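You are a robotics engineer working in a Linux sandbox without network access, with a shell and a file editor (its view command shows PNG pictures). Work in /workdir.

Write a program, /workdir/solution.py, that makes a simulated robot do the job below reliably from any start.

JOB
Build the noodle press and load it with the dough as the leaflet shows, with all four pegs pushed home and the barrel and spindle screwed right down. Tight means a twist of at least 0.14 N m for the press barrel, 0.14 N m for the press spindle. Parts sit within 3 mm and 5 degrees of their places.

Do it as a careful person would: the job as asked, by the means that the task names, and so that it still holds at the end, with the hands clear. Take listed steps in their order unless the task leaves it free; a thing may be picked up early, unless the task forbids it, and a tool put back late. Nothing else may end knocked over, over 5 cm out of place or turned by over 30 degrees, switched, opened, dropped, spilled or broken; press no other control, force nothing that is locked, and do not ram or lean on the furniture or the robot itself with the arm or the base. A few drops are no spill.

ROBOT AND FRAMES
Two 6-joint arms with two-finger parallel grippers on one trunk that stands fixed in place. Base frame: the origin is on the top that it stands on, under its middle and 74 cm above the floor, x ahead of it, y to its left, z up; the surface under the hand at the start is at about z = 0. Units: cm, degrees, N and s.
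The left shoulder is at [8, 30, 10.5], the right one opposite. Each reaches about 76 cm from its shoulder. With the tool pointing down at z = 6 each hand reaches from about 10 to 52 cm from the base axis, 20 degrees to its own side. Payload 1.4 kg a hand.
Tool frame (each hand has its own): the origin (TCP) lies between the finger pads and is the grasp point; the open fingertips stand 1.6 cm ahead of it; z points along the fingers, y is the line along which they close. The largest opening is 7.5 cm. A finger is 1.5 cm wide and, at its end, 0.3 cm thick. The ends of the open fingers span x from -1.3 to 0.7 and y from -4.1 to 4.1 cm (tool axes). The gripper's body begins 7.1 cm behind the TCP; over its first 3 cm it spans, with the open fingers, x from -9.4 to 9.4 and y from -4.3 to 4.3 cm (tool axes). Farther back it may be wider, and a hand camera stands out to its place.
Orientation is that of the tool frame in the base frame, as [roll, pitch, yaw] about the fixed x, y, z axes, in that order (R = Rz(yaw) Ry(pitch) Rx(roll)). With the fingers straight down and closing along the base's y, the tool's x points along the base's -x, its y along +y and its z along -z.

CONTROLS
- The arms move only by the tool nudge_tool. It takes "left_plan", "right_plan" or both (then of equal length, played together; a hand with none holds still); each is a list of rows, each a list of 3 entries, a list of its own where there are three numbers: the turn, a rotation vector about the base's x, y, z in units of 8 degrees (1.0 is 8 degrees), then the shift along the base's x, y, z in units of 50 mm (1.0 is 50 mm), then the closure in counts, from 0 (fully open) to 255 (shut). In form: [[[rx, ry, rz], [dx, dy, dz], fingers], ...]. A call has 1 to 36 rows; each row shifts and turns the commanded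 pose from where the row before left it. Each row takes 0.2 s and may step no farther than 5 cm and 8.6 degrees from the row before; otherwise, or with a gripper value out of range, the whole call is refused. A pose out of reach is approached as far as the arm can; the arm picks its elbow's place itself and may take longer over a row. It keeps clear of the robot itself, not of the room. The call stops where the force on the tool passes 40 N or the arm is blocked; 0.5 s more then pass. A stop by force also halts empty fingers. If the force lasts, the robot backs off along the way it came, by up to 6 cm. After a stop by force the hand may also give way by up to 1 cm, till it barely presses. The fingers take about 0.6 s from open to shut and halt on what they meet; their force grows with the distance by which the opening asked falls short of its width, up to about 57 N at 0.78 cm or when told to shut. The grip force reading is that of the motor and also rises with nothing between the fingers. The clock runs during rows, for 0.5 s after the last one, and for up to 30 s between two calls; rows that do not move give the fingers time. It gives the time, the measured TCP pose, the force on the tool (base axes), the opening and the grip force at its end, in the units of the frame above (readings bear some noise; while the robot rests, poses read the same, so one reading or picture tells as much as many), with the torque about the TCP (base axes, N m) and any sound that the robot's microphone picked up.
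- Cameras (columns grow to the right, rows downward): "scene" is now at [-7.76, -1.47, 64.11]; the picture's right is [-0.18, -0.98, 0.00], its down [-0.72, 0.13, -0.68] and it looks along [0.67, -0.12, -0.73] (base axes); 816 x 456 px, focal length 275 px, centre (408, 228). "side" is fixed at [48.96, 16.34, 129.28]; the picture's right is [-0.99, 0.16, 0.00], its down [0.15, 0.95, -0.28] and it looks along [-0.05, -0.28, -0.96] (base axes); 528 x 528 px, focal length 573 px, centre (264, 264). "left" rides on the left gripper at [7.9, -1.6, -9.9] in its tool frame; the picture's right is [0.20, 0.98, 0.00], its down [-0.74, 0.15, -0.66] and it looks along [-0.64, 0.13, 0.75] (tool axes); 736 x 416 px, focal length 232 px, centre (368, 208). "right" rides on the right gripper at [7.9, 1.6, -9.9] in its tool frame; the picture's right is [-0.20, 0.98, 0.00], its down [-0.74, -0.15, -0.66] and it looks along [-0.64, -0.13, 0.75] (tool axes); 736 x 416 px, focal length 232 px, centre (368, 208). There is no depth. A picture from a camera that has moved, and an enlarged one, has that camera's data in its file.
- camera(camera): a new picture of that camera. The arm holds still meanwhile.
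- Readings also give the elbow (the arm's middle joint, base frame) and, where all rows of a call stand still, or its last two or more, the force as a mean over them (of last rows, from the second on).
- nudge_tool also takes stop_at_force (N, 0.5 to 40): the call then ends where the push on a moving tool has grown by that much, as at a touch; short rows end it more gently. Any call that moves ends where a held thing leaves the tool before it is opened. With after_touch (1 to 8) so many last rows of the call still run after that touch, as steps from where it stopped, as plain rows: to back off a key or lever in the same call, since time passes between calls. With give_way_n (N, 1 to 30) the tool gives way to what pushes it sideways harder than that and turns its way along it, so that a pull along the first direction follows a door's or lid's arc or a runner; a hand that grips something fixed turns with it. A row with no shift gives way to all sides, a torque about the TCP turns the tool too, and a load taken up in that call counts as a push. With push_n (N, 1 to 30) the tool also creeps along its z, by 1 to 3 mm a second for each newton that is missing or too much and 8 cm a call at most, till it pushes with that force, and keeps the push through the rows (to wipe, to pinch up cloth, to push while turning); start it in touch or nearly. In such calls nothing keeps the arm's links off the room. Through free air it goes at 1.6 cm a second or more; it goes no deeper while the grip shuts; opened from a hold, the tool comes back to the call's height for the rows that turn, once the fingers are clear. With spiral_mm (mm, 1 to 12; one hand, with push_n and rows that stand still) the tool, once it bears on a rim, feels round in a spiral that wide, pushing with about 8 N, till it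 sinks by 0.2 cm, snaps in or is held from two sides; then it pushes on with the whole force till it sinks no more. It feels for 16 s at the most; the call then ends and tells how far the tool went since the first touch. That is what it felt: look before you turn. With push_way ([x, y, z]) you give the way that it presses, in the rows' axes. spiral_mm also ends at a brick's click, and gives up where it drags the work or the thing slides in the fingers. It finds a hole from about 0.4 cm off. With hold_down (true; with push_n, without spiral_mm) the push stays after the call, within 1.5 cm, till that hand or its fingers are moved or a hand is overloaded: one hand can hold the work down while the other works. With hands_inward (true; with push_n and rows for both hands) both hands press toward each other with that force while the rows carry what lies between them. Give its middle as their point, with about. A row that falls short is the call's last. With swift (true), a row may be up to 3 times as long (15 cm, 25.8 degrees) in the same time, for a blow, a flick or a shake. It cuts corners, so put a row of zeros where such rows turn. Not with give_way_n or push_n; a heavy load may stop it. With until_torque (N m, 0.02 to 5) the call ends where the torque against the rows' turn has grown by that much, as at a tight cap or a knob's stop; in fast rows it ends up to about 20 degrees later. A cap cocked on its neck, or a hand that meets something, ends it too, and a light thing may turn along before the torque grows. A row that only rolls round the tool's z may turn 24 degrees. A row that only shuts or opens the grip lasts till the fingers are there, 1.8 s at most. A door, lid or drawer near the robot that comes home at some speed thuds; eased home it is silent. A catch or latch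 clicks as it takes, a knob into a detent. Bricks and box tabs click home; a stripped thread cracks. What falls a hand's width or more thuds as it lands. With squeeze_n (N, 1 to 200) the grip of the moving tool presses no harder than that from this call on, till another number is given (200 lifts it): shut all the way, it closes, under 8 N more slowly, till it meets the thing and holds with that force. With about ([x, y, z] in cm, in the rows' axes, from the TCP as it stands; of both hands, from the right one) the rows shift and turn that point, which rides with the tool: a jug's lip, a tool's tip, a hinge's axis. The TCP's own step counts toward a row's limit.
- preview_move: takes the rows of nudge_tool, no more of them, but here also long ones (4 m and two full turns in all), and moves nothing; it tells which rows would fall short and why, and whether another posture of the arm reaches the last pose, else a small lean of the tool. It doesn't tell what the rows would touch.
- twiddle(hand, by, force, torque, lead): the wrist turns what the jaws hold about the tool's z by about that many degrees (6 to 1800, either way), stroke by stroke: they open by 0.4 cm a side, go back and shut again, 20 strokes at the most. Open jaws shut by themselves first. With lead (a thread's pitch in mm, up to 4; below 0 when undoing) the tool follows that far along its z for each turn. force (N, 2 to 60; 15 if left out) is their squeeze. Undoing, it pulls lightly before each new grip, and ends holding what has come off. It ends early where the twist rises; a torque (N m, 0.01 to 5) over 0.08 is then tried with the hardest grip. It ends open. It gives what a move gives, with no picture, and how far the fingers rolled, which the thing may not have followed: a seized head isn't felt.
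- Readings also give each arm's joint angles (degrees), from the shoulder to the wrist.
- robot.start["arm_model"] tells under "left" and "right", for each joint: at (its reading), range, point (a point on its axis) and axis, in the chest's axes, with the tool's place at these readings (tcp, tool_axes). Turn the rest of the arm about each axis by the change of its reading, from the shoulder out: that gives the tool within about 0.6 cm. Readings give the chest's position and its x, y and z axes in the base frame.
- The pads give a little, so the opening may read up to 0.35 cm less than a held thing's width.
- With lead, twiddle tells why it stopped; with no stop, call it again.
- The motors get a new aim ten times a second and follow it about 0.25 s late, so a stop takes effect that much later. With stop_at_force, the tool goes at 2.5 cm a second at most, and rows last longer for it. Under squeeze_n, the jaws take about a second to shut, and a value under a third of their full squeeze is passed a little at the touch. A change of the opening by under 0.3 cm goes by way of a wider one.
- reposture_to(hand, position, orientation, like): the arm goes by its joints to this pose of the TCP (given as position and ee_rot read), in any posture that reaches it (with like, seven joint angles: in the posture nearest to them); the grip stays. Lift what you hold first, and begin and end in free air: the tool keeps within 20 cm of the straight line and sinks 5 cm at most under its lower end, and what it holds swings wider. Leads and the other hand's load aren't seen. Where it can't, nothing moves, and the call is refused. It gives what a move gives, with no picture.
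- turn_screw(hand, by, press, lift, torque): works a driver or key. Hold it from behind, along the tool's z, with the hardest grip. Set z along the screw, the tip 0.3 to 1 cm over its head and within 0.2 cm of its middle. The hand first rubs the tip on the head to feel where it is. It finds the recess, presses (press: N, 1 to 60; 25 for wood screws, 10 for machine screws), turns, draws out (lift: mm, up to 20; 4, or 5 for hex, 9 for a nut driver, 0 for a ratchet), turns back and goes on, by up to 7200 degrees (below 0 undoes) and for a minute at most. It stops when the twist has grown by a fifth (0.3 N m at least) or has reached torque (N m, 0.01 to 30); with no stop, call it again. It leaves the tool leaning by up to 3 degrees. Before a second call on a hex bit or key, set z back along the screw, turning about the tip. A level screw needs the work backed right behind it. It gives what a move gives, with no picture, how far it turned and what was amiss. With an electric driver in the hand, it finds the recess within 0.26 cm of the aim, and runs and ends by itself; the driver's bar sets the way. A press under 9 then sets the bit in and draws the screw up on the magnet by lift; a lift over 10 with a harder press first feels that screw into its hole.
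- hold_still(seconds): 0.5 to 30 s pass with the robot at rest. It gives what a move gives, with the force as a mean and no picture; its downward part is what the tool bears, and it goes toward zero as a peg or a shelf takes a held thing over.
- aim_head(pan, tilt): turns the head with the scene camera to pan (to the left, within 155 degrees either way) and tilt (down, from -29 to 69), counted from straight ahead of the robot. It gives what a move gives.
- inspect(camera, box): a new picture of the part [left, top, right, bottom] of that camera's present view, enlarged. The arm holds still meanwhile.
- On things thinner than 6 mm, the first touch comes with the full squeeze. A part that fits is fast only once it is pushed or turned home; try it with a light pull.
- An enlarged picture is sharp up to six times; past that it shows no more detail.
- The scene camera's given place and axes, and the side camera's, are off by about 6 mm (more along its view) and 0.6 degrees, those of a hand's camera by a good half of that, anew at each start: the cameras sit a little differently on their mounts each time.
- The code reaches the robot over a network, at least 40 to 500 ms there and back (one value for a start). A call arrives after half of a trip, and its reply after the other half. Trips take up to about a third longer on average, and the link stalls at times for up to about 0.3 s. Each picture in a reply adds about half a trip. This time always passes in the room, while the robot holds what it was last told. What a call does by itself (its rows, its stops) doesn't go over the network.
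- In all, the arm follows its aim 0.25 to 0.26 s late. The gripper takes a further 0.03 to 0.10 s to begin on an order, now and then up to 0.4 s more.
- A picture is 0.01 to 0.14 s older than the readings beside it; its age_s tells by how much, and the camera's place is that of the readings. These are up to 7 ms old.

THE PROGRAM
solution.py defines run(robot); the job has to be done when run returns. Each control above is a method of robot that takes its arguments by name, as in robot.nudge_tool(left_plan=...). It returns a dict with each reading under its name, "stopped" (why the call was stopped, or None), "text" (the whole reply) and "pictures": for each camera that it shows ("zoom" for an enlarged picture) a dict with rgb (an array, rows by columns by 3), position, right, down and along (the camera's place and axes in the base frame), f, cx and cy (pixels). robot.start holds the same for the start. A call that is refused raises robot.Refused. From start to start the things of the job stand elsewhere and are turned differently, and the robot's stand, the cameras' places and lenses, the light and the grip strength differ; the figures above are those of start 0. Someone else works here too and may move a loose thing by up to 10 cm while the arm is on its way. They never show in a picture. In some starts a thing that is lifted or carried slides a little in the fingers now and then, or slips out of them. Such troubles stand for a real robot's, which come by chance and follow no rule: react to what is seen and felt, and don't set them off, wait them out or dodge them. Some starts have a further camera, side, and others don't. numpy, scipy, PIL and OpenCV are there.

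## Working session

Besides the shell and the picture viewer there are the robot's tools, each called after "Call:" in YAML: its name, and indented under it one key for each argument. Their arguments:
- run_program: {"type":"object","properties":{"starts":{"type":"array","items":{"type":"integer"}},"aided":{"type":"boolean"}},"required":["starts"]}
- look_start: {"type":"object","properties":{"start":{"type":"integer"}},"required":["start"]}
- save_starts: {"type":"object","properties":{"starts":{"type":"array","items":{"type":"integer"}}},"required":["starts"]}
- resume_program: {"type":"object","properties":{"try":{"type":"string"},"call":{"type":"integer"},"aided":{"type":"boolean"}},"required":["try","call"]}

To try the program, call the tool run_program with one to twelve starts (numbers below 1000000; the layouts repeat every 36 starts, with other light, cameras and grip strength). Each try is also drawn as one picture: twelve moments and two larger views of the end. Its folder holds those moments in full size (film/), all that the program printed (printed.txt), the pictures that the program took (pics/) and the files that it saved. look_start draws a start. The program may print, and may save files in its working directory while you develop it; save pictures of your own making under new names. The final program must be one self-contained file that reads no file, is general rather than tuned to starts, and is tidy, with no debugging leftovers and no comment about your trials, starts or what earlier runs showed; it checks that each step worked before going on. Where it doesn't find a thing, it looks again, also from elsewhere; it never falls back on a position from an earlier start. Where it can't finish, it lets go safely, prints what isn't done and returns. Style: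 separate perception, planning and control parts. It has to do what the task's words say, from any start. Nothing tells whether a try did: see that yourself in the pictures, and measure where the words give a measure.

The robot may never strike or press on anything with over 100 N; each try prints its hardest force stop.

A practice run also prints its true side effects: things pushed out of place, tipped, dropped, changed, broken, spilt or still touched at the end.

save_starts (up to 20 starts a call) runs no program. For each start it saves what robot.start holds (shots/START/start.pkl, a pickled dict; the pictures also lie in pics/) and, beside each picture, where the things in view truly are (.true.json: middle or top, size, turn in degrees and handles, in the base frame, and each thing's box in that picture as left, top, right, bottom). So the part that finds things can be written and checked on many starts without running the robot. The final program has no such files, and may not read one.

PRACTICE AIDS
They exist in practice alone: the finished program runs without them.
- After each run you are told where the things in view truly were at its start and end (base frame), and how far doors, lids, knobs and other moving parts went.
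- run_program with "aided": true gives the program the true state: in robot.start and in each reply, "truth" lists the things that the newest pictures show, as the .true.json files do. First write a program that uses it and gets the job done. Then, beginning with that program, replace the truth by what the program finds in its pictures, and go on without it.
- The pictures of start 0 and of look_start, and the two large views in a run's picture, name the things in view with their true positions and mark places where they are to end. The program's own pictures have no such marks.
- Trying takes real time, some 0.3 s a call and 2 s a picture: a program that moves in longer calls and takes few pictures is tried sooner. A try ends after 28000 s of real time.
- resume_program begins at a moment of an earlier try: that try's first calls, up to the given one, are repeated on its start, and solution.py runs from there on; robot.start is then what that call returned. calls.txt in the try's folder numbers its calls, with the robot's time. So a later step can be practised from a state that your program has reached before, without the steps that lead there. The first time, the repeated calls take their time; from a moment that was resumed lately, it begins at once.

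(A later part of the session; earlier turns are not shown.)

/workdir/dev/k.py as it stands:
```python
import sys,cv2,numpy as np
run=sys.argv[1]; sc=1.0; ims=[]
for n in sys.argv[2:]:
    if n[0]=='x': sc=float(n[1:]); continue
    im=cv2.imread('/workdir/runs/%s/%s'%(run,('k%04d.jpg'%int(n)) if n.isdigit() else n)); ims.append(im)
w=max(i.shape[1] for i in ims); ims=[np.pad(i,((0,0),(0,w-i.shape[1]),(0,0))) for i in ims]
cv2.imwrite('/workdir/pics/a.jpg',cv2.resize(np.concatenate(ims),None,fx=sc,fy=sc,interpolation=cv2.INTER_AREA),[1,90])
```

```bash
cd /workdir; grep "MISHAP\|PLAN\|FOUND \[(\|CHECK\|INJECT" runs/039_start4/log.txt | cut -c1-200 | tail -32; echo; grep "MISHAP\|PLAN\|FOUND \[(\|CHECK\|INJECT" runs/039_start2/log.txt | cut -c1-200 | tail -22
```

```text
#177 t388   CHECK k0177 bowl q mera=0.76 sure=0.79 sure=0.73 [-0.04 -0.05 -0.01 | -0.1 0.1 -0.0] (-0.04 -0.05 2.69 y120.0 t0.2) True
#177 t388  PLAN left bed (9.50 52.50 0.00 y-60.0 t0.0) cost 0.6 grip 29 w3.9 tool tilt 47 head 15 put None cpu 0.0
#203 t448   CHECK k0203 bed q mera=0.73 sure=0.73 sure=0.76 [0.01 0.00 -0.01 | -0.0 -0.0 0.1] (0.01 0.00 8.79 y-179.9 t0.0) True
#203 t448  PLAN right peg (25.96 -30.44 0.49 y-64.8 t0.0) cost 4.3 grip 5 w1.6 tool tilt 47 head -65 put None cpu 0.2
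#213 t476 INJECT drop peg (28.99 -16.54 11.47 y66.8 t34.7)
#215 t480 MISHAP Mishap the part has left the fingers send < follow < _go < travel < insert < fit_part < do_step < insist
#224 t487   FOUND [('peg', '(26.21 -15.33 0.50 y-41.4 t0.0)')] cpu 0.9
#224 t487  PLAN right peg (26.42 -23.26 0.49 y88.3 t0.0) cost 5.0 grip 5 w1.6 tool tilt 47 head 88 put None cpu 0.2
#248 t531   CHECK k0248 first lower peg q mera=0.74 sure=0.62 sure=0.83 [-0.14 -0.10 0.06 | -0.8 1.0 -0.8] (-9.97 -0.10 10.56 y-0.8 t1.3) True
#263 t568  PLAN left peg (26.21 -15.33 0.50 y-41.4 t0.0) cost 3.0 grip 5 w1.6 tool tilt 47 head -41 put None cpu 0.1
#280 t605 INJECT drop peg (23.86 13.95 12.87 y-84.2 t7.1)
#282 t608 MISHAP Mishap the part has left the fingers send < follow < _go < travel < insert < fit_part < do_step < insist
#291 t616   FOUND [('peg', '(22.27 -19.09 0.49 y24.4 t0.0)'), ('peg', '(19.15 19.38 0.00 y75.4 t0.0)')] cpu 0.9
#291 t616  PLAN left peg (19.15 19.38 0.00 y75.4 t0.0) cost 6.0 grip 6 w1.6 tool tilt 15 head -105 put (41.00 38.50 0.50 y80.0 t0.0) cpu 2.3
#305 t653  PLAN left peg (41.00 38.50 0.50 y80.0 t0.0) cost 3.0 grip 5 w1.6 tool tilt 47 head 80 put None cpu 0.1
#333 t703   CHECK k0333 second lower peg q sure=0.67 sure=0.57 col=1.00 [1.00 2.06 -0.68 | 0.9 8.8 -1.6] (10.86 2.06 9.82 y178.5 t8.9) False
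#333 t703 MISHAP Mishap the second lower peg does not sit right fit_part < do_step < insist
#342 t711  PLAN left peg (31.64 15.86 10.20 y-85.6 t5.3) cost inf grip 0 w1.6 tool tilt 10 head -87 put None cpu 0.0
#342 t711  PLAN left peg (5.83 -16.77 -0.01 y-92.2 t0.0) cost inf grip 0 w1.6 tool tilt 15 head -92 put None cpu 0.1
#342 t711 MISHAP Stuck no arm can take the peg and bring it to its place move_to_seat < take_for < fit_part < do_step < insist
#349 t711  PLAN left peg (31.64 15.86 10.20 y-85.6 t5.3) cost inf grip 0 w1.6 tool tilt 10 head -87 put None cpu 0.0
#349 t711  PLAN left peg (5.83 -16.77 -0.01 y-92.2 t0.0) cost inf grip 0 w1.6 tool tilt 15 head -92 put None cpu 0.1
#349 t711 MISHAP Stuck no arm can take the peg and bring it to its place move_to_seat < take_for < fit_part < do_step < insist
#356 t711  PLAN left peg (31.64 15.86 10.20 y-85.6 t5.3) cost inf grip 0 w1.6 tool tilt 10 head -87 put None cpu 0.0
#356 t711  PLAN left peg (5.83 -16.77 -0.01 y-92.2 t0.0) cost inf grip 0 w1.6 tool tilt 15 head -92 put None cpu 0.1
#356 t711 MISHAP Stuck no arm can take the peg and bring it to its place move_to_seat < take_for < fit_part < do_step < insist
#363 t711  PLAN left peg (31.64 15.86 10.20 y-85.6 t5.3) cost inf grip 0 w1.6 tool tilt 10 head -87 put None cpu 0.0
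#363 t711  PLAN left peg (5.83 -16.77 -0.01 y-92.2 t0.0) cost inf grip 0 w1.6 tool tilt 15 head -92 put None cpu 0.1
#363 t711 MISHAP Stuck no arm can take the peg and bring it to its place move_to_seat < take_for < fit_part < do_step < insist
#370 t711  PLAN left peg (31.64 15.86 10.20 y-85.6 t5.3) cost inf grip 0 w1.6 tool tilt 10 head -87 put None cpu 0.0
#370 t711  PLAN left peg (5.83 -16.77 -0.01 y-92.2 t0.0) cost inf grip 0 w1.6 tool tilt 15 head -92 put None cpu 0.1
#370 t711 MISHAP Stuck no arm can take the peg and bring it to its place move_to_seat < take_for < fit_part < do_step < insist

#497 t990  PLAN left plunger (20.35 -20.31 2.20 y-13.6 t105.6) cost 2.5 grip 5 w2.0 tool tilt 46 head -33 put (37.35 25.37 1.13 y-85.7 t21.6) cpu 0.7
#515 t1029   FOUND [('plunger', '(37.27 25.66 0.48 y-127.2 t0.1)')] cpu 0.1
#515 t1029  PLAN right plunger (37.27 25.66 0.48 y-127.2 t0.1) cost 0.7 grip 3 w2.0 tool tilt 45 head 68 put None cpu 0.1
#534 t1065   CHECK k0534 plunger q mera=0.77 sure=0.71 sure=0.84 [-0.06 -0.05 -0.10 | 0.1 -0.1 -0.0] (-0.06 -0.05 15.03 y-90.0 t0.1) True
#534 t1065  PLAN left beam (33.23 19.34 0.47 y134.1 t0.1) cost 5.4 grip 2 w4.2 tool tilt 20 head -46 put (13.00 0.00 0.00 y80.0 t0.0) cpu 0.5
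#550 t1098  PLAN right beam (13.00 0.00 0.00 y-100.0 t0.0) cost 2.9 grip 5 w4.2 tool tilt 46 head 80 put None cpu 0.1
#593 t1173   CHECK k0593 beam q mera=0.70 sure=0.75 sure=0.83 [0.19 0.02 -0.06 | 0.1 0.3 -0.2] (0.19 0.02 21.34 y-0.2 t0.3) True
#593 t1173  PLAN right peg (31.90 -67.15 -0.02 y41.2 t0.0) cost 0.8 grip 11 w1.6 tool tilt 40 head -49 put None cpu 0.1
#618 t1211   CHECK k0618 first upper peg q mera=0.79 sure=0.79 sure=0.86 [-0.06 -0.11 -0.06 | 0.8 0.0 -0.5] (-9.87 -0.11 23.34 y-0.5 t0.8) True
#632 t1238  PLAN right peg (18.05 -53.32 -0.01 y116.9 t0.0) cost 4.8 grip 34 w0.9 tool tilt 0 head -63 put (13.00 -10.50 0.00 y180.0 t0.0) cpu 0.8
#648 t1272  PLAN left peg (13.00 -10.50 0.00 y180.0 t0.0) cost 1.0 grip 15 w1.6 tool tilt 47 head -90 put None cpu 0.0
#675 t1317   CHECK k0675 second upper peg q mera=0.73 sure=0.66 sure=0.87 [0.08 -0.15 -0.04 | 1.9 -0.4 -0.1] (9.86 -0.15 23.36 y179.9 t2.0) True
#687 t1339  PLAN right spindle (40.67 -66.53 -0.02 y-138.4 t0.2) cost 1.1 grip 4 w3.0 tool tilt 54 head 22 put None cpu 0.0
#701 t1368 INJECT drop spindle (42.83 -22.14 26.64 y74.0 t2.7)
#703 t1371 MISHAP Mishap the part has left the fingers send < follow < _go < travel < insert < fit_part < do_step < insist
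#712 t1376   FOUND [('spindle', '(42.06 -22.77 2.68 y80.0 t0.0)')] cpu 1.4
#712 t1376 MISHAP Stuck no arm can take the spindle and bring it to its place move_to_seat < take_for < fit_part < do_step < insist
#719 t1376 MISHAP Stuck no arm can take the spindle and bring it to its place move_to_seat < take_for < fit_part < do_step < insist
#726 t1376 MISHAP Stuck no arm can take the spindle and bring it to its place move_to_seat < take_for < fit_part < do_step < insist
#733 t1376 MISHAP Stuck no arm can take the spindle and bring it to its place move_to_seat < take_for < fit_part < do_step < insist
#740 t1376 MISHAP Stuck no arm can take the spindle and bring it to its place move_to_seat < take_for < fit_part < do_step < insist
#747 t1376 MISHAP Stuck no arm can take the spindle and bring it to its place move_to_seat < take_for < fit_part < do_step < insist
```

```bash
cd /workdir; cat src/50_room.py; cat dev/harness.py
```

```text
# ======================================================================
# Planning: free room and ways through it
# ======================================================================

class Stuck(Exception):
    """A step can't be done as things stand."""


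FOLDED = np.array([-20.0, 78, 72, 90, 0])      # the outer five joints of an arm that is drawn in and up


def arm_balls(model, q, opening):
    """Centres and radii of balls that cover fingertips, fingers, palm and links, for many postures."""
    frames = model.frames(q)
    finger = FINGER_POINTS + np.multiply.outer(np.broadcast_to(opening, len(q)), [[0, 0.5, 0]])
    fingers = apply(frames[6], np.concatenate([finger, finger * [1, -1, 1]], 1))
    tips = np.tile(FINGER_POINTS[:, 2] > -1.5, 2)
    links = np.concatenate([apply(frames[joint], balls[:, :3]) for joint, balls in LINK_BALLS.items()], 1)
    return [(fingers[:, tips], 0.0), (fingers[:, ~tips], 0.0),
            (apply(frames[6], model.palm[:, :3]), model.palm[:, 3]),
            (links, np.concatenate(list(LINK_BALLS.values()))[:, 3])]


def self_gap(linkage, q, opening):
    """How much nearer the robot would let the hand come to the feet, the shoulder and the upper arm."""
    finger = np.array([(-0.3, 0.1, -0.25), (0, 1.7, -5.9), (-4.3, -1.8, -6.4)])
    finger = finger + np.multiply.outer(np.broadcast_to(opening, len(q)), [[0, 0.5, 0]])
    camera = np.tile([8.5, -2 * linkage.sign, -11.1], (len(q), 1, 1))
    frames = linkage.frames(q)
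    centres = apply(frames[6], np.concatenate([finger, finger * [1, -1, 1], camera], 1))
    from_feet = np.min([np.abs(centres - [6, y, 0]) for y in (-30, 30)], 0) - [0, 6.9, 4.5]
    from_shoulder = centres - apply(frames[1], [(0, 0, 0)]) + 0.6 * UP
    from_upper_arm = np.abs(apply(inverse(frames[1]), centres) - 13 * UP) - 13 * UP
    gaps = np.min([np.linalg.norm(np.maximum(from_feet, 0), axis=-1) - 3.7, np.linalg.norm(from_shoulder, axis=-1) - 4.5,
                   np.linalg.norm(np.maximum(from_upper_arm, 0), axis=-1) - 3.8], 0)
    return (gaps - [1.6, 1.5, 4.9, 1.6, 1.5, 4.9, 2.2]).min(1)


def arm_shape(model, q):
    """An arm's bulk as convex solids."""
    _, (fingers, _), (palm, radii), _ = arm_balls(model, q[None], OPEN)
    frames = model.frames(q)
    groups = [(apply(frames[joint], balls[:, :3]), balls[:, 3]) for joint, balls in LINK_BALLS.items()]
    tips = apply(frames[6], [(0, side * 4.1, 1.6) for side in (-1, 1)])
    groups += [(palm[0], radii), (np.r_[fingers[0], tips], np.zeros(len(fingers[0]) + 2))]
    rays = unit([ray for ray in itertools.product((-1, 0, 1), repeat=3) if any(ray)])
    shape = Shape()
    for centres, radii in groups:
        outermost = np.argmax(centres @ rays.T + radii[:, None], 0)
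        shape.solid(centres[outermost] + (radii[outermost, None] + 0.2) * rays)
    return shape


class Room:
    """The room that one arm has. Its fingers may touch the handled thing, which stands on floor."""
    LEAST = np.array([0.03, 0.25, 0.35, 1.0])
    WANTED = np.array([0.8, 1.3, 1.8, 3.0])
    CRUISING = np.array([2.5, 8.0])      # gap to things and height above the table on the way

    def __init__(self, model, bodies, handled=(), floor=0.0):
        self.model, self.floor = model, floor
        self.others, self.handled, self.handles = Obstacles(bodies), Obstacles(handled), bool(handled)

    def gaps(self, q, opening):
        """The gaps of fingertips, fingers, palm and links to things, and their heights."""
        groups = arm_balls(self.model, q, opening)
        gaps = np.stack([self.others.gap(*group) for group in groups], 1)
        gaps[:, 2] = np.minimum(gaps[:, 2], self_gap(self.model.linkage, q, opening) - 0.15)
        for k in (2, 3):
            gaps[:, k] = np.minimum(gaps[:, k], self.handled.gap(*groups[k]))
        (palm, radii), (links, thickness) = groups[2:]
        upper_arm = len(LINK_BALLS[1])
        apart = np.linalg.norm(palm[:, :, None] - links[:, None, :upper_arm], axis=-1)
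        gaps[:, 3] = np.minimum(gaps[:, 3], (apart - radii[:, None] - thickness[:upper_arm]).min((1, 2)))
        return gaps, np.stack([(centres[..., 2] - radii).min(1) for centres, radii in groups], 1)

    def reach_cost(self, tools):
        q = self.model.solve(tools)
        margin = self.model.linkage.margin(q)
        near = np.maximum(margin, 0)
        return q, np.where(margin > 0, 2 * np.exp(-near / 7) + 3 * np.exp(-near / 2), np.inf)

    def cost(self, tools, opening):
        """How cramped the arm is with its tool at each of these poses; infinite where it can't be."""
        q, cost = self.reach_cost(tools)
        reached = np.isfinite(cost)
        if reached.any():
            gaps, heights = self.gaps(q[reached], np.broadcast_to(opening, cost.shape)[reached])
            heights -= self.floor
            heights[:, 0] += np.where(heights[:, 0] > 0.05, 1, -1)
            gaps = np.minimum(gaps, heights)
            cramped = 3 * np.sum(np.maximum(1 - gaps / self.WANTED, 0) ** 2, 1)
            cost[reached] += np.where((gaps < self.LEAST).any(1), np.inf, cramped)
        return cost

    def catches(self, tools, widths):
        """Whether the fingertips would catch another thing as they shut to these widths."""
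        tips = FINGER_POINTS[FINGER_POINTS[:, 2] > -1.5]
        sweep = np.concatenate([tips + np.multiply.outer(widths / 2 + short, [[0, 1, 0]]) for short in (0.05, 0.5)], 1)
        return self.others.gap(apply(tools, np.concatenate([sweep, sweep * [1, -1, 1]], 1))) < 0

    def leeway(self, q, opening, load):
        """The least gap and height of the arm and of the points that it carries in its tool's frame."""
        gaps, heights = self.gaps(q, opening)
        leeway = np.c_[gaps.min(1), heights.min(1)]
        if load is not None:
            points = apply(self.model.tool(q), load)
            leeway = np.minimum(leeway, np.c_[self.others.gap(points), points[..., 2].min(1)])
        return leeway

    def way_out(self, T, opening, load=None):
        """The end of the best straight move, up or back, that gets the tool clear of things."""
        backward = -T[:3, 2]
        flat = unit(backward * [1, 1, 0] + 0.05 * UP)
        best = -np.inf, T
        for direction in unit([UP, UP + backward, backward, flat + backward, flat]):
            tools = shift(np.outer(np.arange(0, 9.1, 0.75), direction)) @ T
            q, cost = self.reach_cost(tools)
            count = np.isfinite(np.cumsum(cost[1:])).sum() + 1
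            if count > 1 and np.isfinite(q[0]).all():
                gaps, heights = self.leeway(q[:count], opening, load).T
                worst = np.minimum.accumulate(np.minimum(gaps - min(gaps[0], 1.0), 0))
                scores = 6 * worst + gaps + 0.3 * np.minimum(heights, self.CRUISING[1])
                best = max(best, (scores.max(), tools[scores.argmax()]), key=lambda pair: pair[0])
        return best[1]

    def detours(self, start, goal, count, wild, random):
        """Postures beside the straight way. Unless wild, they leave the tool's tilt as it is."""
        linkage = self.model.linkage
        line = start + np.clip(random.uniform(-0.3, 1.3, (count, 1)), 0, 1) * (goal - start)
        tools = linkage.tool(line)
        offsets = (random.normal(size=(count, 3)) * [0.7, 0.7, 0.5] + 0.7 * UP) * random.uniform(2, 18, (count, 1))
        nodes = linkage.solve(shift(offsets) @ tools)
        folded = np.c_[line[:, 0], np.tile(FOLDED, (count, 1))]
        nodes = np.where(np.isfinite(nodes), nodes, line)
        nodes += min(1, 3 * wild) * random.random((count, 1)) ** 2 * (folded - nodes)
        return nodes + wild * random.normal(size=nodes.shape) * random.random((count, 1)) * [25, 25, 30, 45, 45, 70]

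    def exits(self, start):
        """Postures that lie straight above, behind and around one."""
        T = self.model.linkage.tool(start)
        rays = (rot_z(np.arange(0, 360, 45))[:, None] @ rot_y([-10, -45]))[..., :3, 0].reshape(-1, 3)
        q = self.model.linkage.solve(shift(np.r_[8 * rays, [4 * UP, 9 * UP, 15 * UP, -8 * T[:3, 2]]]) @ T)
        return q[np.isfinite(q).all(1)]

    def route(self, start, goal, opening, load=None):
        """Postures that lead from start to goal with room to spare, on straight lines of the joints."""
        linkage = self.model.linkage
        ends = np.array([start, goal])
        end_leeway = self.leeway(ends, opening, load)
        least_margin = min(linkage.margin(ends).min(), 5) - 1
        random = np.random.default_rng(0)

        def free(q):
            away = np.linalg.norm((q[:, None] - ends) * JOINT_SCALE, axis=-1)
            needed = np.minimum(self.CRUISING, (end_leeway + away[..., None] * [0.15, 0.5 * slack]).min(1))
            return np.all(self.leeway(q, opening, load) > needed * slack - 0.25, 1) & (linkage.margin(q) > least_margin)

        for count, slack, wild in ((40, 1.0, 0), (100, 0.8, 0.15), (200, 0.6, 0.4), (400, 0.4, 1)):
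            if free(joint_line(start, goal)).all():
                return ends
            trees = [Tree(end, free, self.exits(end)) for end in ends]
            for k, target in enumerate(self.detours(start, goal, count, wild, random)):
                one, other = trees[::-1] if k % 2 else trees
                one.grow(target)
                if other.grow(one.nodes[-1]):
                    return shortened(trees[0].last_branch()[::-1] + trees[1].last_branch()[1:], free)
        raise Stuck('there is no free way for the arm')


JOINT_SCALE = np.array([0.7, 0.7, 0.6, 0.35, 0.35, 0.2])      # about how many cm a degree moves the hand


def joint_line(a, b):
    return np.linspace(a, b, int(length((b - a) * JOINT_SCALE) / 1.3) + 3)


class Tree:
    """Postures that are linked to a root by free lines."""

    def __init__(self, root, free, first_targets):
        self.nodes, self.parents, self.free = [root], [None], free
        for target in first_targets:
            self.grow(target, 0)

    def grow(self, target, parent=None):
        """Goes from the nearest node toward a target as far as the way is free; tells whether it gets there."""
        if parent is None:
            parent = np.linalg.norm((np.array(self.nodes) - target) * JOINT_SCALE, axis=1).argmin()
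        line = joint_line(self.nodes[parent], target)
        steps = np.cumprod(self.free(line[1:])).sum()
        arrived = steps == len(line) - 1
        if arrived or steps > 2:
            for step in list(range(6, steps - 2, 6)) + [steps if arrived else steps - 1]:
                self.nodes.append(line[step])
                self.parents.append(parent)
                parent = len(self.nodes) - 1
        return arrived

    def last_branch(self):
        branch = [len(self.nodes) - 1]
        while self.parents[branch[-1]] is not None:
            branch.append(self.parents[branch[-1]])
        return [self.nodes[k] for k in branch]


def shortened(way, free):
    """The way without the corners that can be cut."""
    for _ in range(2):
        fine, way = np.concatenate([joint_line(a, b)[:-1:4] for a, b in zip(way, way[1:])] + [way[-1:]]), way[:1]
        at, way = 0, list(way)
        while at < len(fine) - 1:
            at = next((k for k in range(len(fine) - 1, at + 1, -1) if free(joint_line(fine[at], fine[k])).all()), at + 1)
            way.append(fine[at])
        way.reverse()
    return np.array(way)


# ---- dev harness ----
import pickle as _pk, time as _tm, os as _os, traceback as _tb, builtins as _bi
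np.set_printoptions(precision=2,suppress=True,linewidth=220)
cv2.setNumThreads(1)
_LOG=open('log.txt','w'); _T0=_tm.time(); _ST=dict(calls=0,time=0,last=None,pic=0)
def log(*a): _LOG.write('#%d t%.0f '%(_ST['calls'],_ST['time'])+' '.join(('%.2f'%x if isinstance(x,(float,np.floating)) else str(x)) for x in a)+'\n'); _LOG.flush()
def ps(T): return '(%.2f %.2f %.2f y%.1f t%.1f)'%(*T[:3,3],yaw_of(T),tilt_of(T))
def dv(A,B): s=step_between(A,B); return '[%.2f %.2f %.2f | %.1f %.1f %.1f]'%(*s[3:],*(s[:3]/RAD))
class Rob:
    def __init__(s,r): s.r=r; s.start=r.start; s.Refused=r.Refused; _ST['last']=r.start; _ST['time']=r.start['time']
    def __getattr__(s,n):
        def f(**k):
            out=getattr(s.r,n)(**k); _ST['calls']+=1
            if 'time' in out: _ST['time']=out['time']
            if 'left_position' in out: _ST['last']=out
            if out.get('truth'): _ST['truth']=out['truth']
            if out.get('stopped'): log('STOPPED',out['stopped'])
            snd=[l for l in out.get('text','').split('\n') if 'sound' in l.lower() or 'hear' in l.lower()]
            snd+=[l for l in out.get('text','').split('\n') if l and not l.startswith(('left_','right_','time','chest','head','left joints allow','right joints allow','{'))]
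            snd=[l for l in snd if not (out.get('stopped') and l.startswith(out['stopped'][:20]))]
            if snd and n=='nudge_tool': log('TEXT',snd)
            return out
        return f
def wrapm(cls,name,after=None,before=None):
    f=getattr(cls,name)
    def g(self,*a,**k):
        if before: before(self,*a,**k)
        t=_tm.process_time(); r=f(self,*a,**k)
        if after: after(self,r,_tm.process_time()-t,*a,**k)
        return r
    setattr(cls,name,g)
def _fl(self,r,dt,postures,pace=1.0,free=True,**k):
    L=_ST['last']; log('   mv',self.side[0],'free' if free else 'CONT',ps(self.tool),'miss',dv(self.model.tool(self.aim),self.tool),'F',L[self.side+'_wrist_force'],'M',L[self.side+'_wrist_torque'],'op %.2f'%self.opening,k or '')
wrapm(Arm,'follow',_fl)
wrapm(Arm,'shut',lambda s,r,dt,*a: log('   shut',s.side,a,s.opening,_ST['last'][s.side+'_finger_force']))
_FITS=[]; _fit0=fit
def fit(sights,*a,**k):
    r=_fit0(sights,*a,**k); _FITS.extend(s for s in sights if s.view.size[0]<1000); del _FITS[:-120]; return r
def overlay(name,views):
    ims=[]
    for v in views:
        im=v.rgb.copy(); last={}
        for s in _FITS:
            if s.view.rgb is v.rgb and hasattr(s,'points'): last[(id(s.shape),)+tuple(np.round(s.pose.T[:2,3]/3))]=s
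        for s in last.values():
            if len(s.points):
                for p,w in zip(s.view.project(apply(s.pose.T,s.points)),s.support): cv2.circle(im,(int(p[0]*16),int(p[1]*16)),8,(0,255,0) if w>.5 else (255,0,255),-1,cv2.LINE_AA,4)
        ims.append(im)
    cv2.imwrite(name+'.jpg',np.concatenate(ims,1)[...,::-1],[cv2.IMWRITE_JPEG_QUALITY,92])
def _lb(self,arm,thing=None,*a,**k): _ST['b']=(arm.tool,thing.T if thing else None,arm.held.T if arm.held else None); _ST['q']=[]
def _la(self,r,dt,arm,thing=None,*a,**k):
    b=_ST['b']; n='k%04d'%_ST['calls']
    log('  LOOK',n,arm.side,r,'q',' '.join(_ST['q']),'tool',dv(b[0],arm.tool),(thing.kind.name+dv(b[1],thing.T)) if thing else '',('held '+dv(b[2],arm.held.T)) if arm.held and b[2] is not None else '','cpu %.1f'%dt)
    overlay(n,self.views)
wrapm(Eyes,'look',_la,_lb)
wrapm(Eyes,'look_from_head',lambda s,r,dt,arm,f:(_ST['q'].append('HEAD %s'%[round(x.quality(),2) for x in _FITS[-2:]]),_la(s,r,dt,arm)),lambda s,arm,f:_lb(s,arm))
for _n in ('measure_held','place_camera','measure'):
    wrapm(Eyes,_n,(lambda n: lambda s,r,dt,*a,**k: _ST.setdefault('q',[]).append('%s=%.2f'%(n[-4:],r[0] if isinstance(r,tuple) else r)))(_n))
wrapm(Eyes,'calibrate_fingers',lambda s,r,dt,arm: log('  fingers',arm.side,r,dv(ArmModel(arm.side).mount,arm.model.mount)))
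wrapm(Finder,'find',lambda s,r,dt,*a,**k: log('  FOUND',[(t.kind.name,ps(t.T)) for t in r] if len(r)<6 else len(r),'cpu %.1f'%dt))
def _mv(s,m,dt,*a): m.arm and log(' PLAN',m.arm.side,m.part.kind.name,ps(m.part.T),'cost %.1f'%m.cost,'grip',([g.pose is m.take.grip.pose for g in m.part.kind.grips+m.part.kind.spare]+[True]).index(True),'w%.1f'%m.take.grip.width,'tool tilt %.0f head %.0f'%(180-tilt_of(m.take.tool),azimuth(-m.take.tool[:3,0]+m.take.tool[:3,2])),'put',ps(m.put) if m.put is not None else None,'cpu %.1f'%dt)
wrapm(Planner,'next_move',_mv); wrapm(Planner,'move_off_site',_mv)
wrapm(Planner,'choose_site',lambda s,r,dt: log(' SITE',ps(s.site),'cpu %.1f'%dt))
wrapm(Room,'route',lambda s,r,dt,*a,**k: log('   route',len(r),'cpu %.1f'%dt) if len(r)>2 else None)
_KINDS={k.name:k for k in list(KIT)+[FRAME_TRAY,FITTINGS_TRAY]}
def dump(job,name):
    th=lambda t:(t.kind.name,t.T)
    d=dict(things=[th(t) for t in job.world.things],site=job.planner.site,scene=job.eyes.scene.T if job.eyes.scene else None,calls=_ST['calls'],seated=[(s.name,T) for s,T in job.world.seated.items()],left=len(job.steps_left),
      arms=[dict({k:v for k,v in vars(a).items() if isinstance(v,(np.ndarray,int,float,bool))},model={k:v for k,v in vars(a.model).items() if k!='linkage'},held=th(a.held) if a.held else None,grip=tuple(a.grip) if a.grip else None) for a in job.arms])
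    _pk.dump({n:(v.rgb.shape,v.f,v.centre) for n,v in job.eyes.lenses.items()},open('lenses.pkl','wb'))
    _pk.dump(d,open('st_%s.pkl'%name,'wb')); log('STATE',name,'real %.0f'%(_tm.time()-_T0),'rss',__import__('resource').getrusage(0).ru_maxrss//1024)
def load(job,path):
    d=_pk.load(open(path,'rb')); mk=lambda t:Thing(_KINDS[t[0]],t[1])
    job.world.things[:]=[mk(t) for t in d['things']]; job.planner.site=d['site']; job.eyes.scene=Estimate(d['scene']); _ST['calls']=d['calls']
    job.steps_left=LEAFLET_ORDER[14-d.get('left',14-len(d['seated'])):]
    for n,T in d['seated']: job.world.set_seat([s for s in LEAFLET_ORDER if s.name==n][0],T)
    S0=_pk.load(open(_os.path.dirname(path)+'/lenses.pkl','rb')) if _os.path.exists(_os.path.dirname(path)+'/lenses.pkl') else {}
    for n,(sh,f,c) in S0.items(): job.eyes.lenses[n]=View(dict(rgb=np.zeros(sh,np.uint8),f=f,cx=c[0]+.5,cy=c[1]+.5),job.eyes.scene)
    for a,x in zip(job.arms,d['arms']):
        vars(a.model).update(x.pop('model')); h=x.pop('held'); g=x.pop('grip'); vars(a).update(x); a.held=mk(h) if h else None; a.grip=Grip(*g) if g else None; pass
def resume(job):
    "finds the saved state whose arm postures are those of robot.start"
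    import glob
    if job.robot.start['time']<1: return None
    start=_os.getcwd().split('_start')[-1].split('_')[0]; best=[]
    for f in glob.glob('/workdir/runs/*_start%s*/st_*.pkl'%start):
        d=_pk.load(open(f,'rb')); best.append((round(sum(np.abs(a.q-x['q']).max() for a,x in zip(job.arms,d['arms'])),1),f))
    e,f=min(best); load(job,f); log('RESUMED',f,e); return f.split('st_')[-1][:-4]
Job.report=staticmethod(lambda e: log('MISHAP',type(e).__name__,e,' < '.join(f.name for f in _tb.extract_tb(e.__traceback__)[::-1] if f.name!='g')))
wrapm(Finder,'review',lambda s,r,dt: log('  REVIEW missing',[k.name for k in s.world.missing()],'cpu %.1f'%dt) or cv2.imwrite('v%04d.jpg'%_ST['calls'],s.view.rgb[...,::-1]))
wrapm(Arm,'shake_loose',lambda s,r,dt: log('   mv shake',dv(s.model.tool(s.aim),s.tool),'off %.2f'%s.off(s.model.tool(s.aim))))
def _se(s,r,dt,arm,seat,place,*a): n='k%04d'%_ST['calls']; log('  CHECK',n,seat.name,'q',' '.join(_ST.get('q',[])[-3:]),*((dv(place,r),ps(r),seat.holds(r)) if r is not None else ('NONE',))); overlay(n,s.views)
wrapm(Eyes,'look_at_seat',_se)
wrapm(Eyes,'dough_in_barrel',lambda s,r,dt: (log('  CHECK k%04d dough'%_ST['calls'],r),overlay('k%04d'%_ST['calls'],s.views)))
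wrapm(Eyes,'hand_views',lambda s,r,dt,*a: setattr(s,'views',r))
wrapm(Eyes,'head_view',lambda s,r,dt,*a: setattr(s,'views',[r]))
wrapm(Builder,'stroke',lambda s,r,dt,sc,sq: log('STROKE',sc.seat.name,'sq',sq,'h',sc.height(),'head',sc.heading()-sc.last,'twist',r,ps(s.press.T)))
wrapm(Builder,'push_in',lambda s,r,dt,f: log(' PUSHED',f.seat.name,r,'dist',f.distance()))
wrapm(Builder,'lower_dough',lambda s,r,dt,f: log(' PUSHED',f.seat.name,r,'dist',f.distance()))
wrapm(Builder,'wiggle',lambda s,r,dt,f,d: log(' WIGGLE',f.seat.name,d,'dist',f.distance()))
wrapm(Planner,'move_along',lambda s,m,dt,way: log(' PLAN base',m.arm.side,'cost',m.cost,len(m.put),'of',len(way),'tilt %.0f'%(180-tilt_of(m.take.tool)),ps(way[0]),ps(way[-1]),'cpu %.1f'%dt))
wrapm(Finder,'looks_like',lambda s,r,dt,t,si: _ST.setdefault('q',[]).append('col=%.2f'%r) if si.shape is None else None)
```

```bash
cd /workdir; awk '/^#305 /,/^#342 /' runs/039_start4/log.txt | cut -c1-230; ls runs/039_start4/k03[0-3]*; python dev/k.py 039_start4 320 333 2>&1 | tail -2
```

```text
#305 t653    mv l free (40.78 35.52 6.74 y79.5 t164.9) miss [-0.17 0.01 -0.27 | 0.1 0.5 0.5] F [-1.6, -0.2, 0.3] M [0.02, 0.03, -0.01] op 3.31 
#305 t653  PLAN left peg (41.00 38.50 0.50 y80.0 t0.0) cost 3.0 grip 5 w1.6 tool tilt 47 head 80 put None cpu 0.1
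#305 t653    route 4 cpu 0.1
#306 t661    mv l free (40.05 32.92 5.37 y-99.5 t132.8) miss [0.04 -0.16 -0.07 | -0.0 -0.5 -0.3] F [1.2, 0.6, 0.4] M [0.0, 0.06, 0.02] op 3.31 
#308 t661   LOOK k0308 left True q mera=0.64 sure=0.65 tool [-0.01 -0.07 0.02 | -0.1 0.0 0.1] peg[0.73 0.39 -0.15 | -0.1 0.0 -7.7]  cpu 0.2
#309 t664    mv l free (40.01 33.52 5.17 y-108.2 t133.0) miss [-0.02 -0.07 -0.08 | 0.0 0.0 -0.4] F [0.4, -0.9, 0.2] M [0.0, -0.03, 0.03] op 3.31 
#311 t664   LOOK k0311 left True q mera=0.68 sure=0.63 tool [0.07 -0.09 0.04 | -0.0 -0.0 -0.0] peg[0.18 0.11 -0.10 | -0.1 -0.0 -5.6]  cpu 0.2
#312 t668    mv l free (39.62 33.92 5.00 y-113.2 t133.1) miss [-0.06 0.01 -0.16 | -0.1 -0.2 -0.1] F [0.3, -0.6, 0.4] M [-0.01, 0.0, 0.0] op 3.31 
#314 t668   LOOK k0314 left True q mera=0.67 sure=0.62 tool [0.02 -0.04 -0.03 | -0.0 0.0 -0.0] peg[0.36 0.01 -0.06 | -0.1 -0.0 -6.5]  cpu 0.2
#315 t671    mv l free (39.43 34.23 5.08 y-119.4 t133.2) miss [-0.04 0.02 -0.03 | -0.3 -0.3 -0.0] F [0.9, -1.0, 0.7] M [0.03, 0.02, 0.0] op 3.31 
#316 t673    mv l free (40.53 35.84 3.36 y-119.6 t133.1) miss [0.07 -0.07 0.09 | -0.0 -0.3 -0.1] F [0.0, 0.0, 0.3] M [0.02, -0.01, -0.01] op 3.31 
#317 t675    mv l free (41.01 36.95 2.23 y-119.6 t133.0) miss [-0.06 -0.00 0.10 | -0.1 -0.4 -0.2] F [-0.2, 0.3, -0.3] M [0.01, 0.01, 0.03] op 3.31 
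#318 t676    mv l free (41.09 37.02 2.07 y-119.9 t133.2) miss [0.02 0.08 -0.06 | 0.0 -0.1 -0.2] F [-0.5, 0.7, 1.1] M [-0.01, -0.05, 0.02] op 3.31 
#319 t678    shut left (200.0,) 1.73 50.50
#320 t680    mv l free (41.02 37.01 4.32 y-120.5 t133.3) miss [-0.10 -0.02 -0.21 | 0.1 0.3 -0.3] F [-0.2, 1.3, -0.4] M [-0.01, 0.0, 0.01] op 1.73 
#320 t680    route 4 cpu 0.2
#322 t690    mv l free (31.67 19.52 12.72 y97.9 t133.1) miss [0.03 0.13 -0.18 | 0.1 0.5 -0.1] F [2.0, 0.7, -0.3] M [0.02, 0.03, 0.01] op 1.73 
#324 t690   LOOK k0324 left True q held=0.63 mera=0.73 sure=0.72 tool [0.09 0.13 -0.07 | 0.2 0.4 -0.0] base[-0.02 0.20 0.03 | -0.1 0.1 -0.2] held [-0.24 0.09 0.14 | 0.4 0.8 0.3] cpu 0.2
#325 t693    mv l free (31.77 19.08 12.41 y97.4 t131.8) miss [0.10 0.01 0.02 | -0.2 -0.1 -0.3] F [1.0, 1.3, -0.7] M [-0.03, 0.01, -0.04] op 1.73 
#326 t695    mv l CONT (31.74 17.52 12.41 y97.6 t131.7) miss [-0.11 -0.11 0.09 | -0.3 0.2 -0.4] F [1.1, 1.6, 0.7] M [-0.03, -0.01, -0.01] op 1.73 
#327 t697    mv l CONT (31.74 17.29 12.31 y97.8 t132.0) miss [-0.16 0.05 -0.01 | 0.0 0.3 -0.3] F [0.7, 0.8, 0.3] M [-0.01, -0.03, 0.01] op 1.73 
#327 t697  PUSHED second lower peg True dist 1.86
#328 t698    mv l CONT (31.68 17.38 12.24 y98.2 t132.1) miss [-0.22 0.08 -0.08 | 0.1 0.4 -0.1] F [-1.4, 0.3, -1.1] M [0.01, -0.04, 0.03] op 1.73 
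#329 t699    mv l CONT (31.66 17.33 12.24 y98.2 t132.1) miss [-0.24 0.03 -0.08 | 0.1 0.4 -0.1] F [0.4, -0.5, -0.6] M [-0.02, -0.04, 0.02] op 1.73 
#331 t703    mv l free (31.31 20.46 15.12 y98.2 t132.0) miss [-0.12 -0.13 -0.22 | 0.0 0.7 -0.3] F [-0.7, -0.5, -0.4] M [0.03, -0.02, 0.01] op 2.59 
#333 t703   CHECK k0333 second lower peg q sure=0.67 sure=0.57 col=1.00 [1.00 2.06 -0.68 | 0.9 8.8 -1.6] (10.86 2.06 9.82 y178.5 t8.9) False
#333 t703 MISHAP Mishap the second lower peg does not sit right fit_part < do_step < insist
#334 t706    mv l free (31.25 20.47 15.72 y98.0 t131.9) miss [-0.05 -0.07 -0.15 | -0.2 -0.0 -0.3] F [-0.3, 0.2, -0.7] M [-0.02, 0.04, 0.0] op 2.59 
#335 t711    mv l free (28.79 42.39 34.31 y-152.1 t129.9) miss [-0.09 -0.09 -0.19 | -0.3 -0.3 -0.6] F [0.2, 0.1, 0.3] M [0.01, 0.02, 0.0] op 2.59 
#342 t711   REVIEW missing [] cpu 0.5
runs/039_start4/k0300.jpg
runs/039_start4/k0308.jpg
runs/039_start4/k0311.jpg
runs/039_start4/k0314.jpg
runs/039_start4/k0324.jpg
runs/039_start4/k0333.jpg
          ^^^^^^^
AttributeError: 'NoneType' object has no attribute 'shape'
```

```bash
cd /workdir; python dev/k.py 039_start4 300 308 314 324 333 2>&1 | tail -2
```

```text
(no output)
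```

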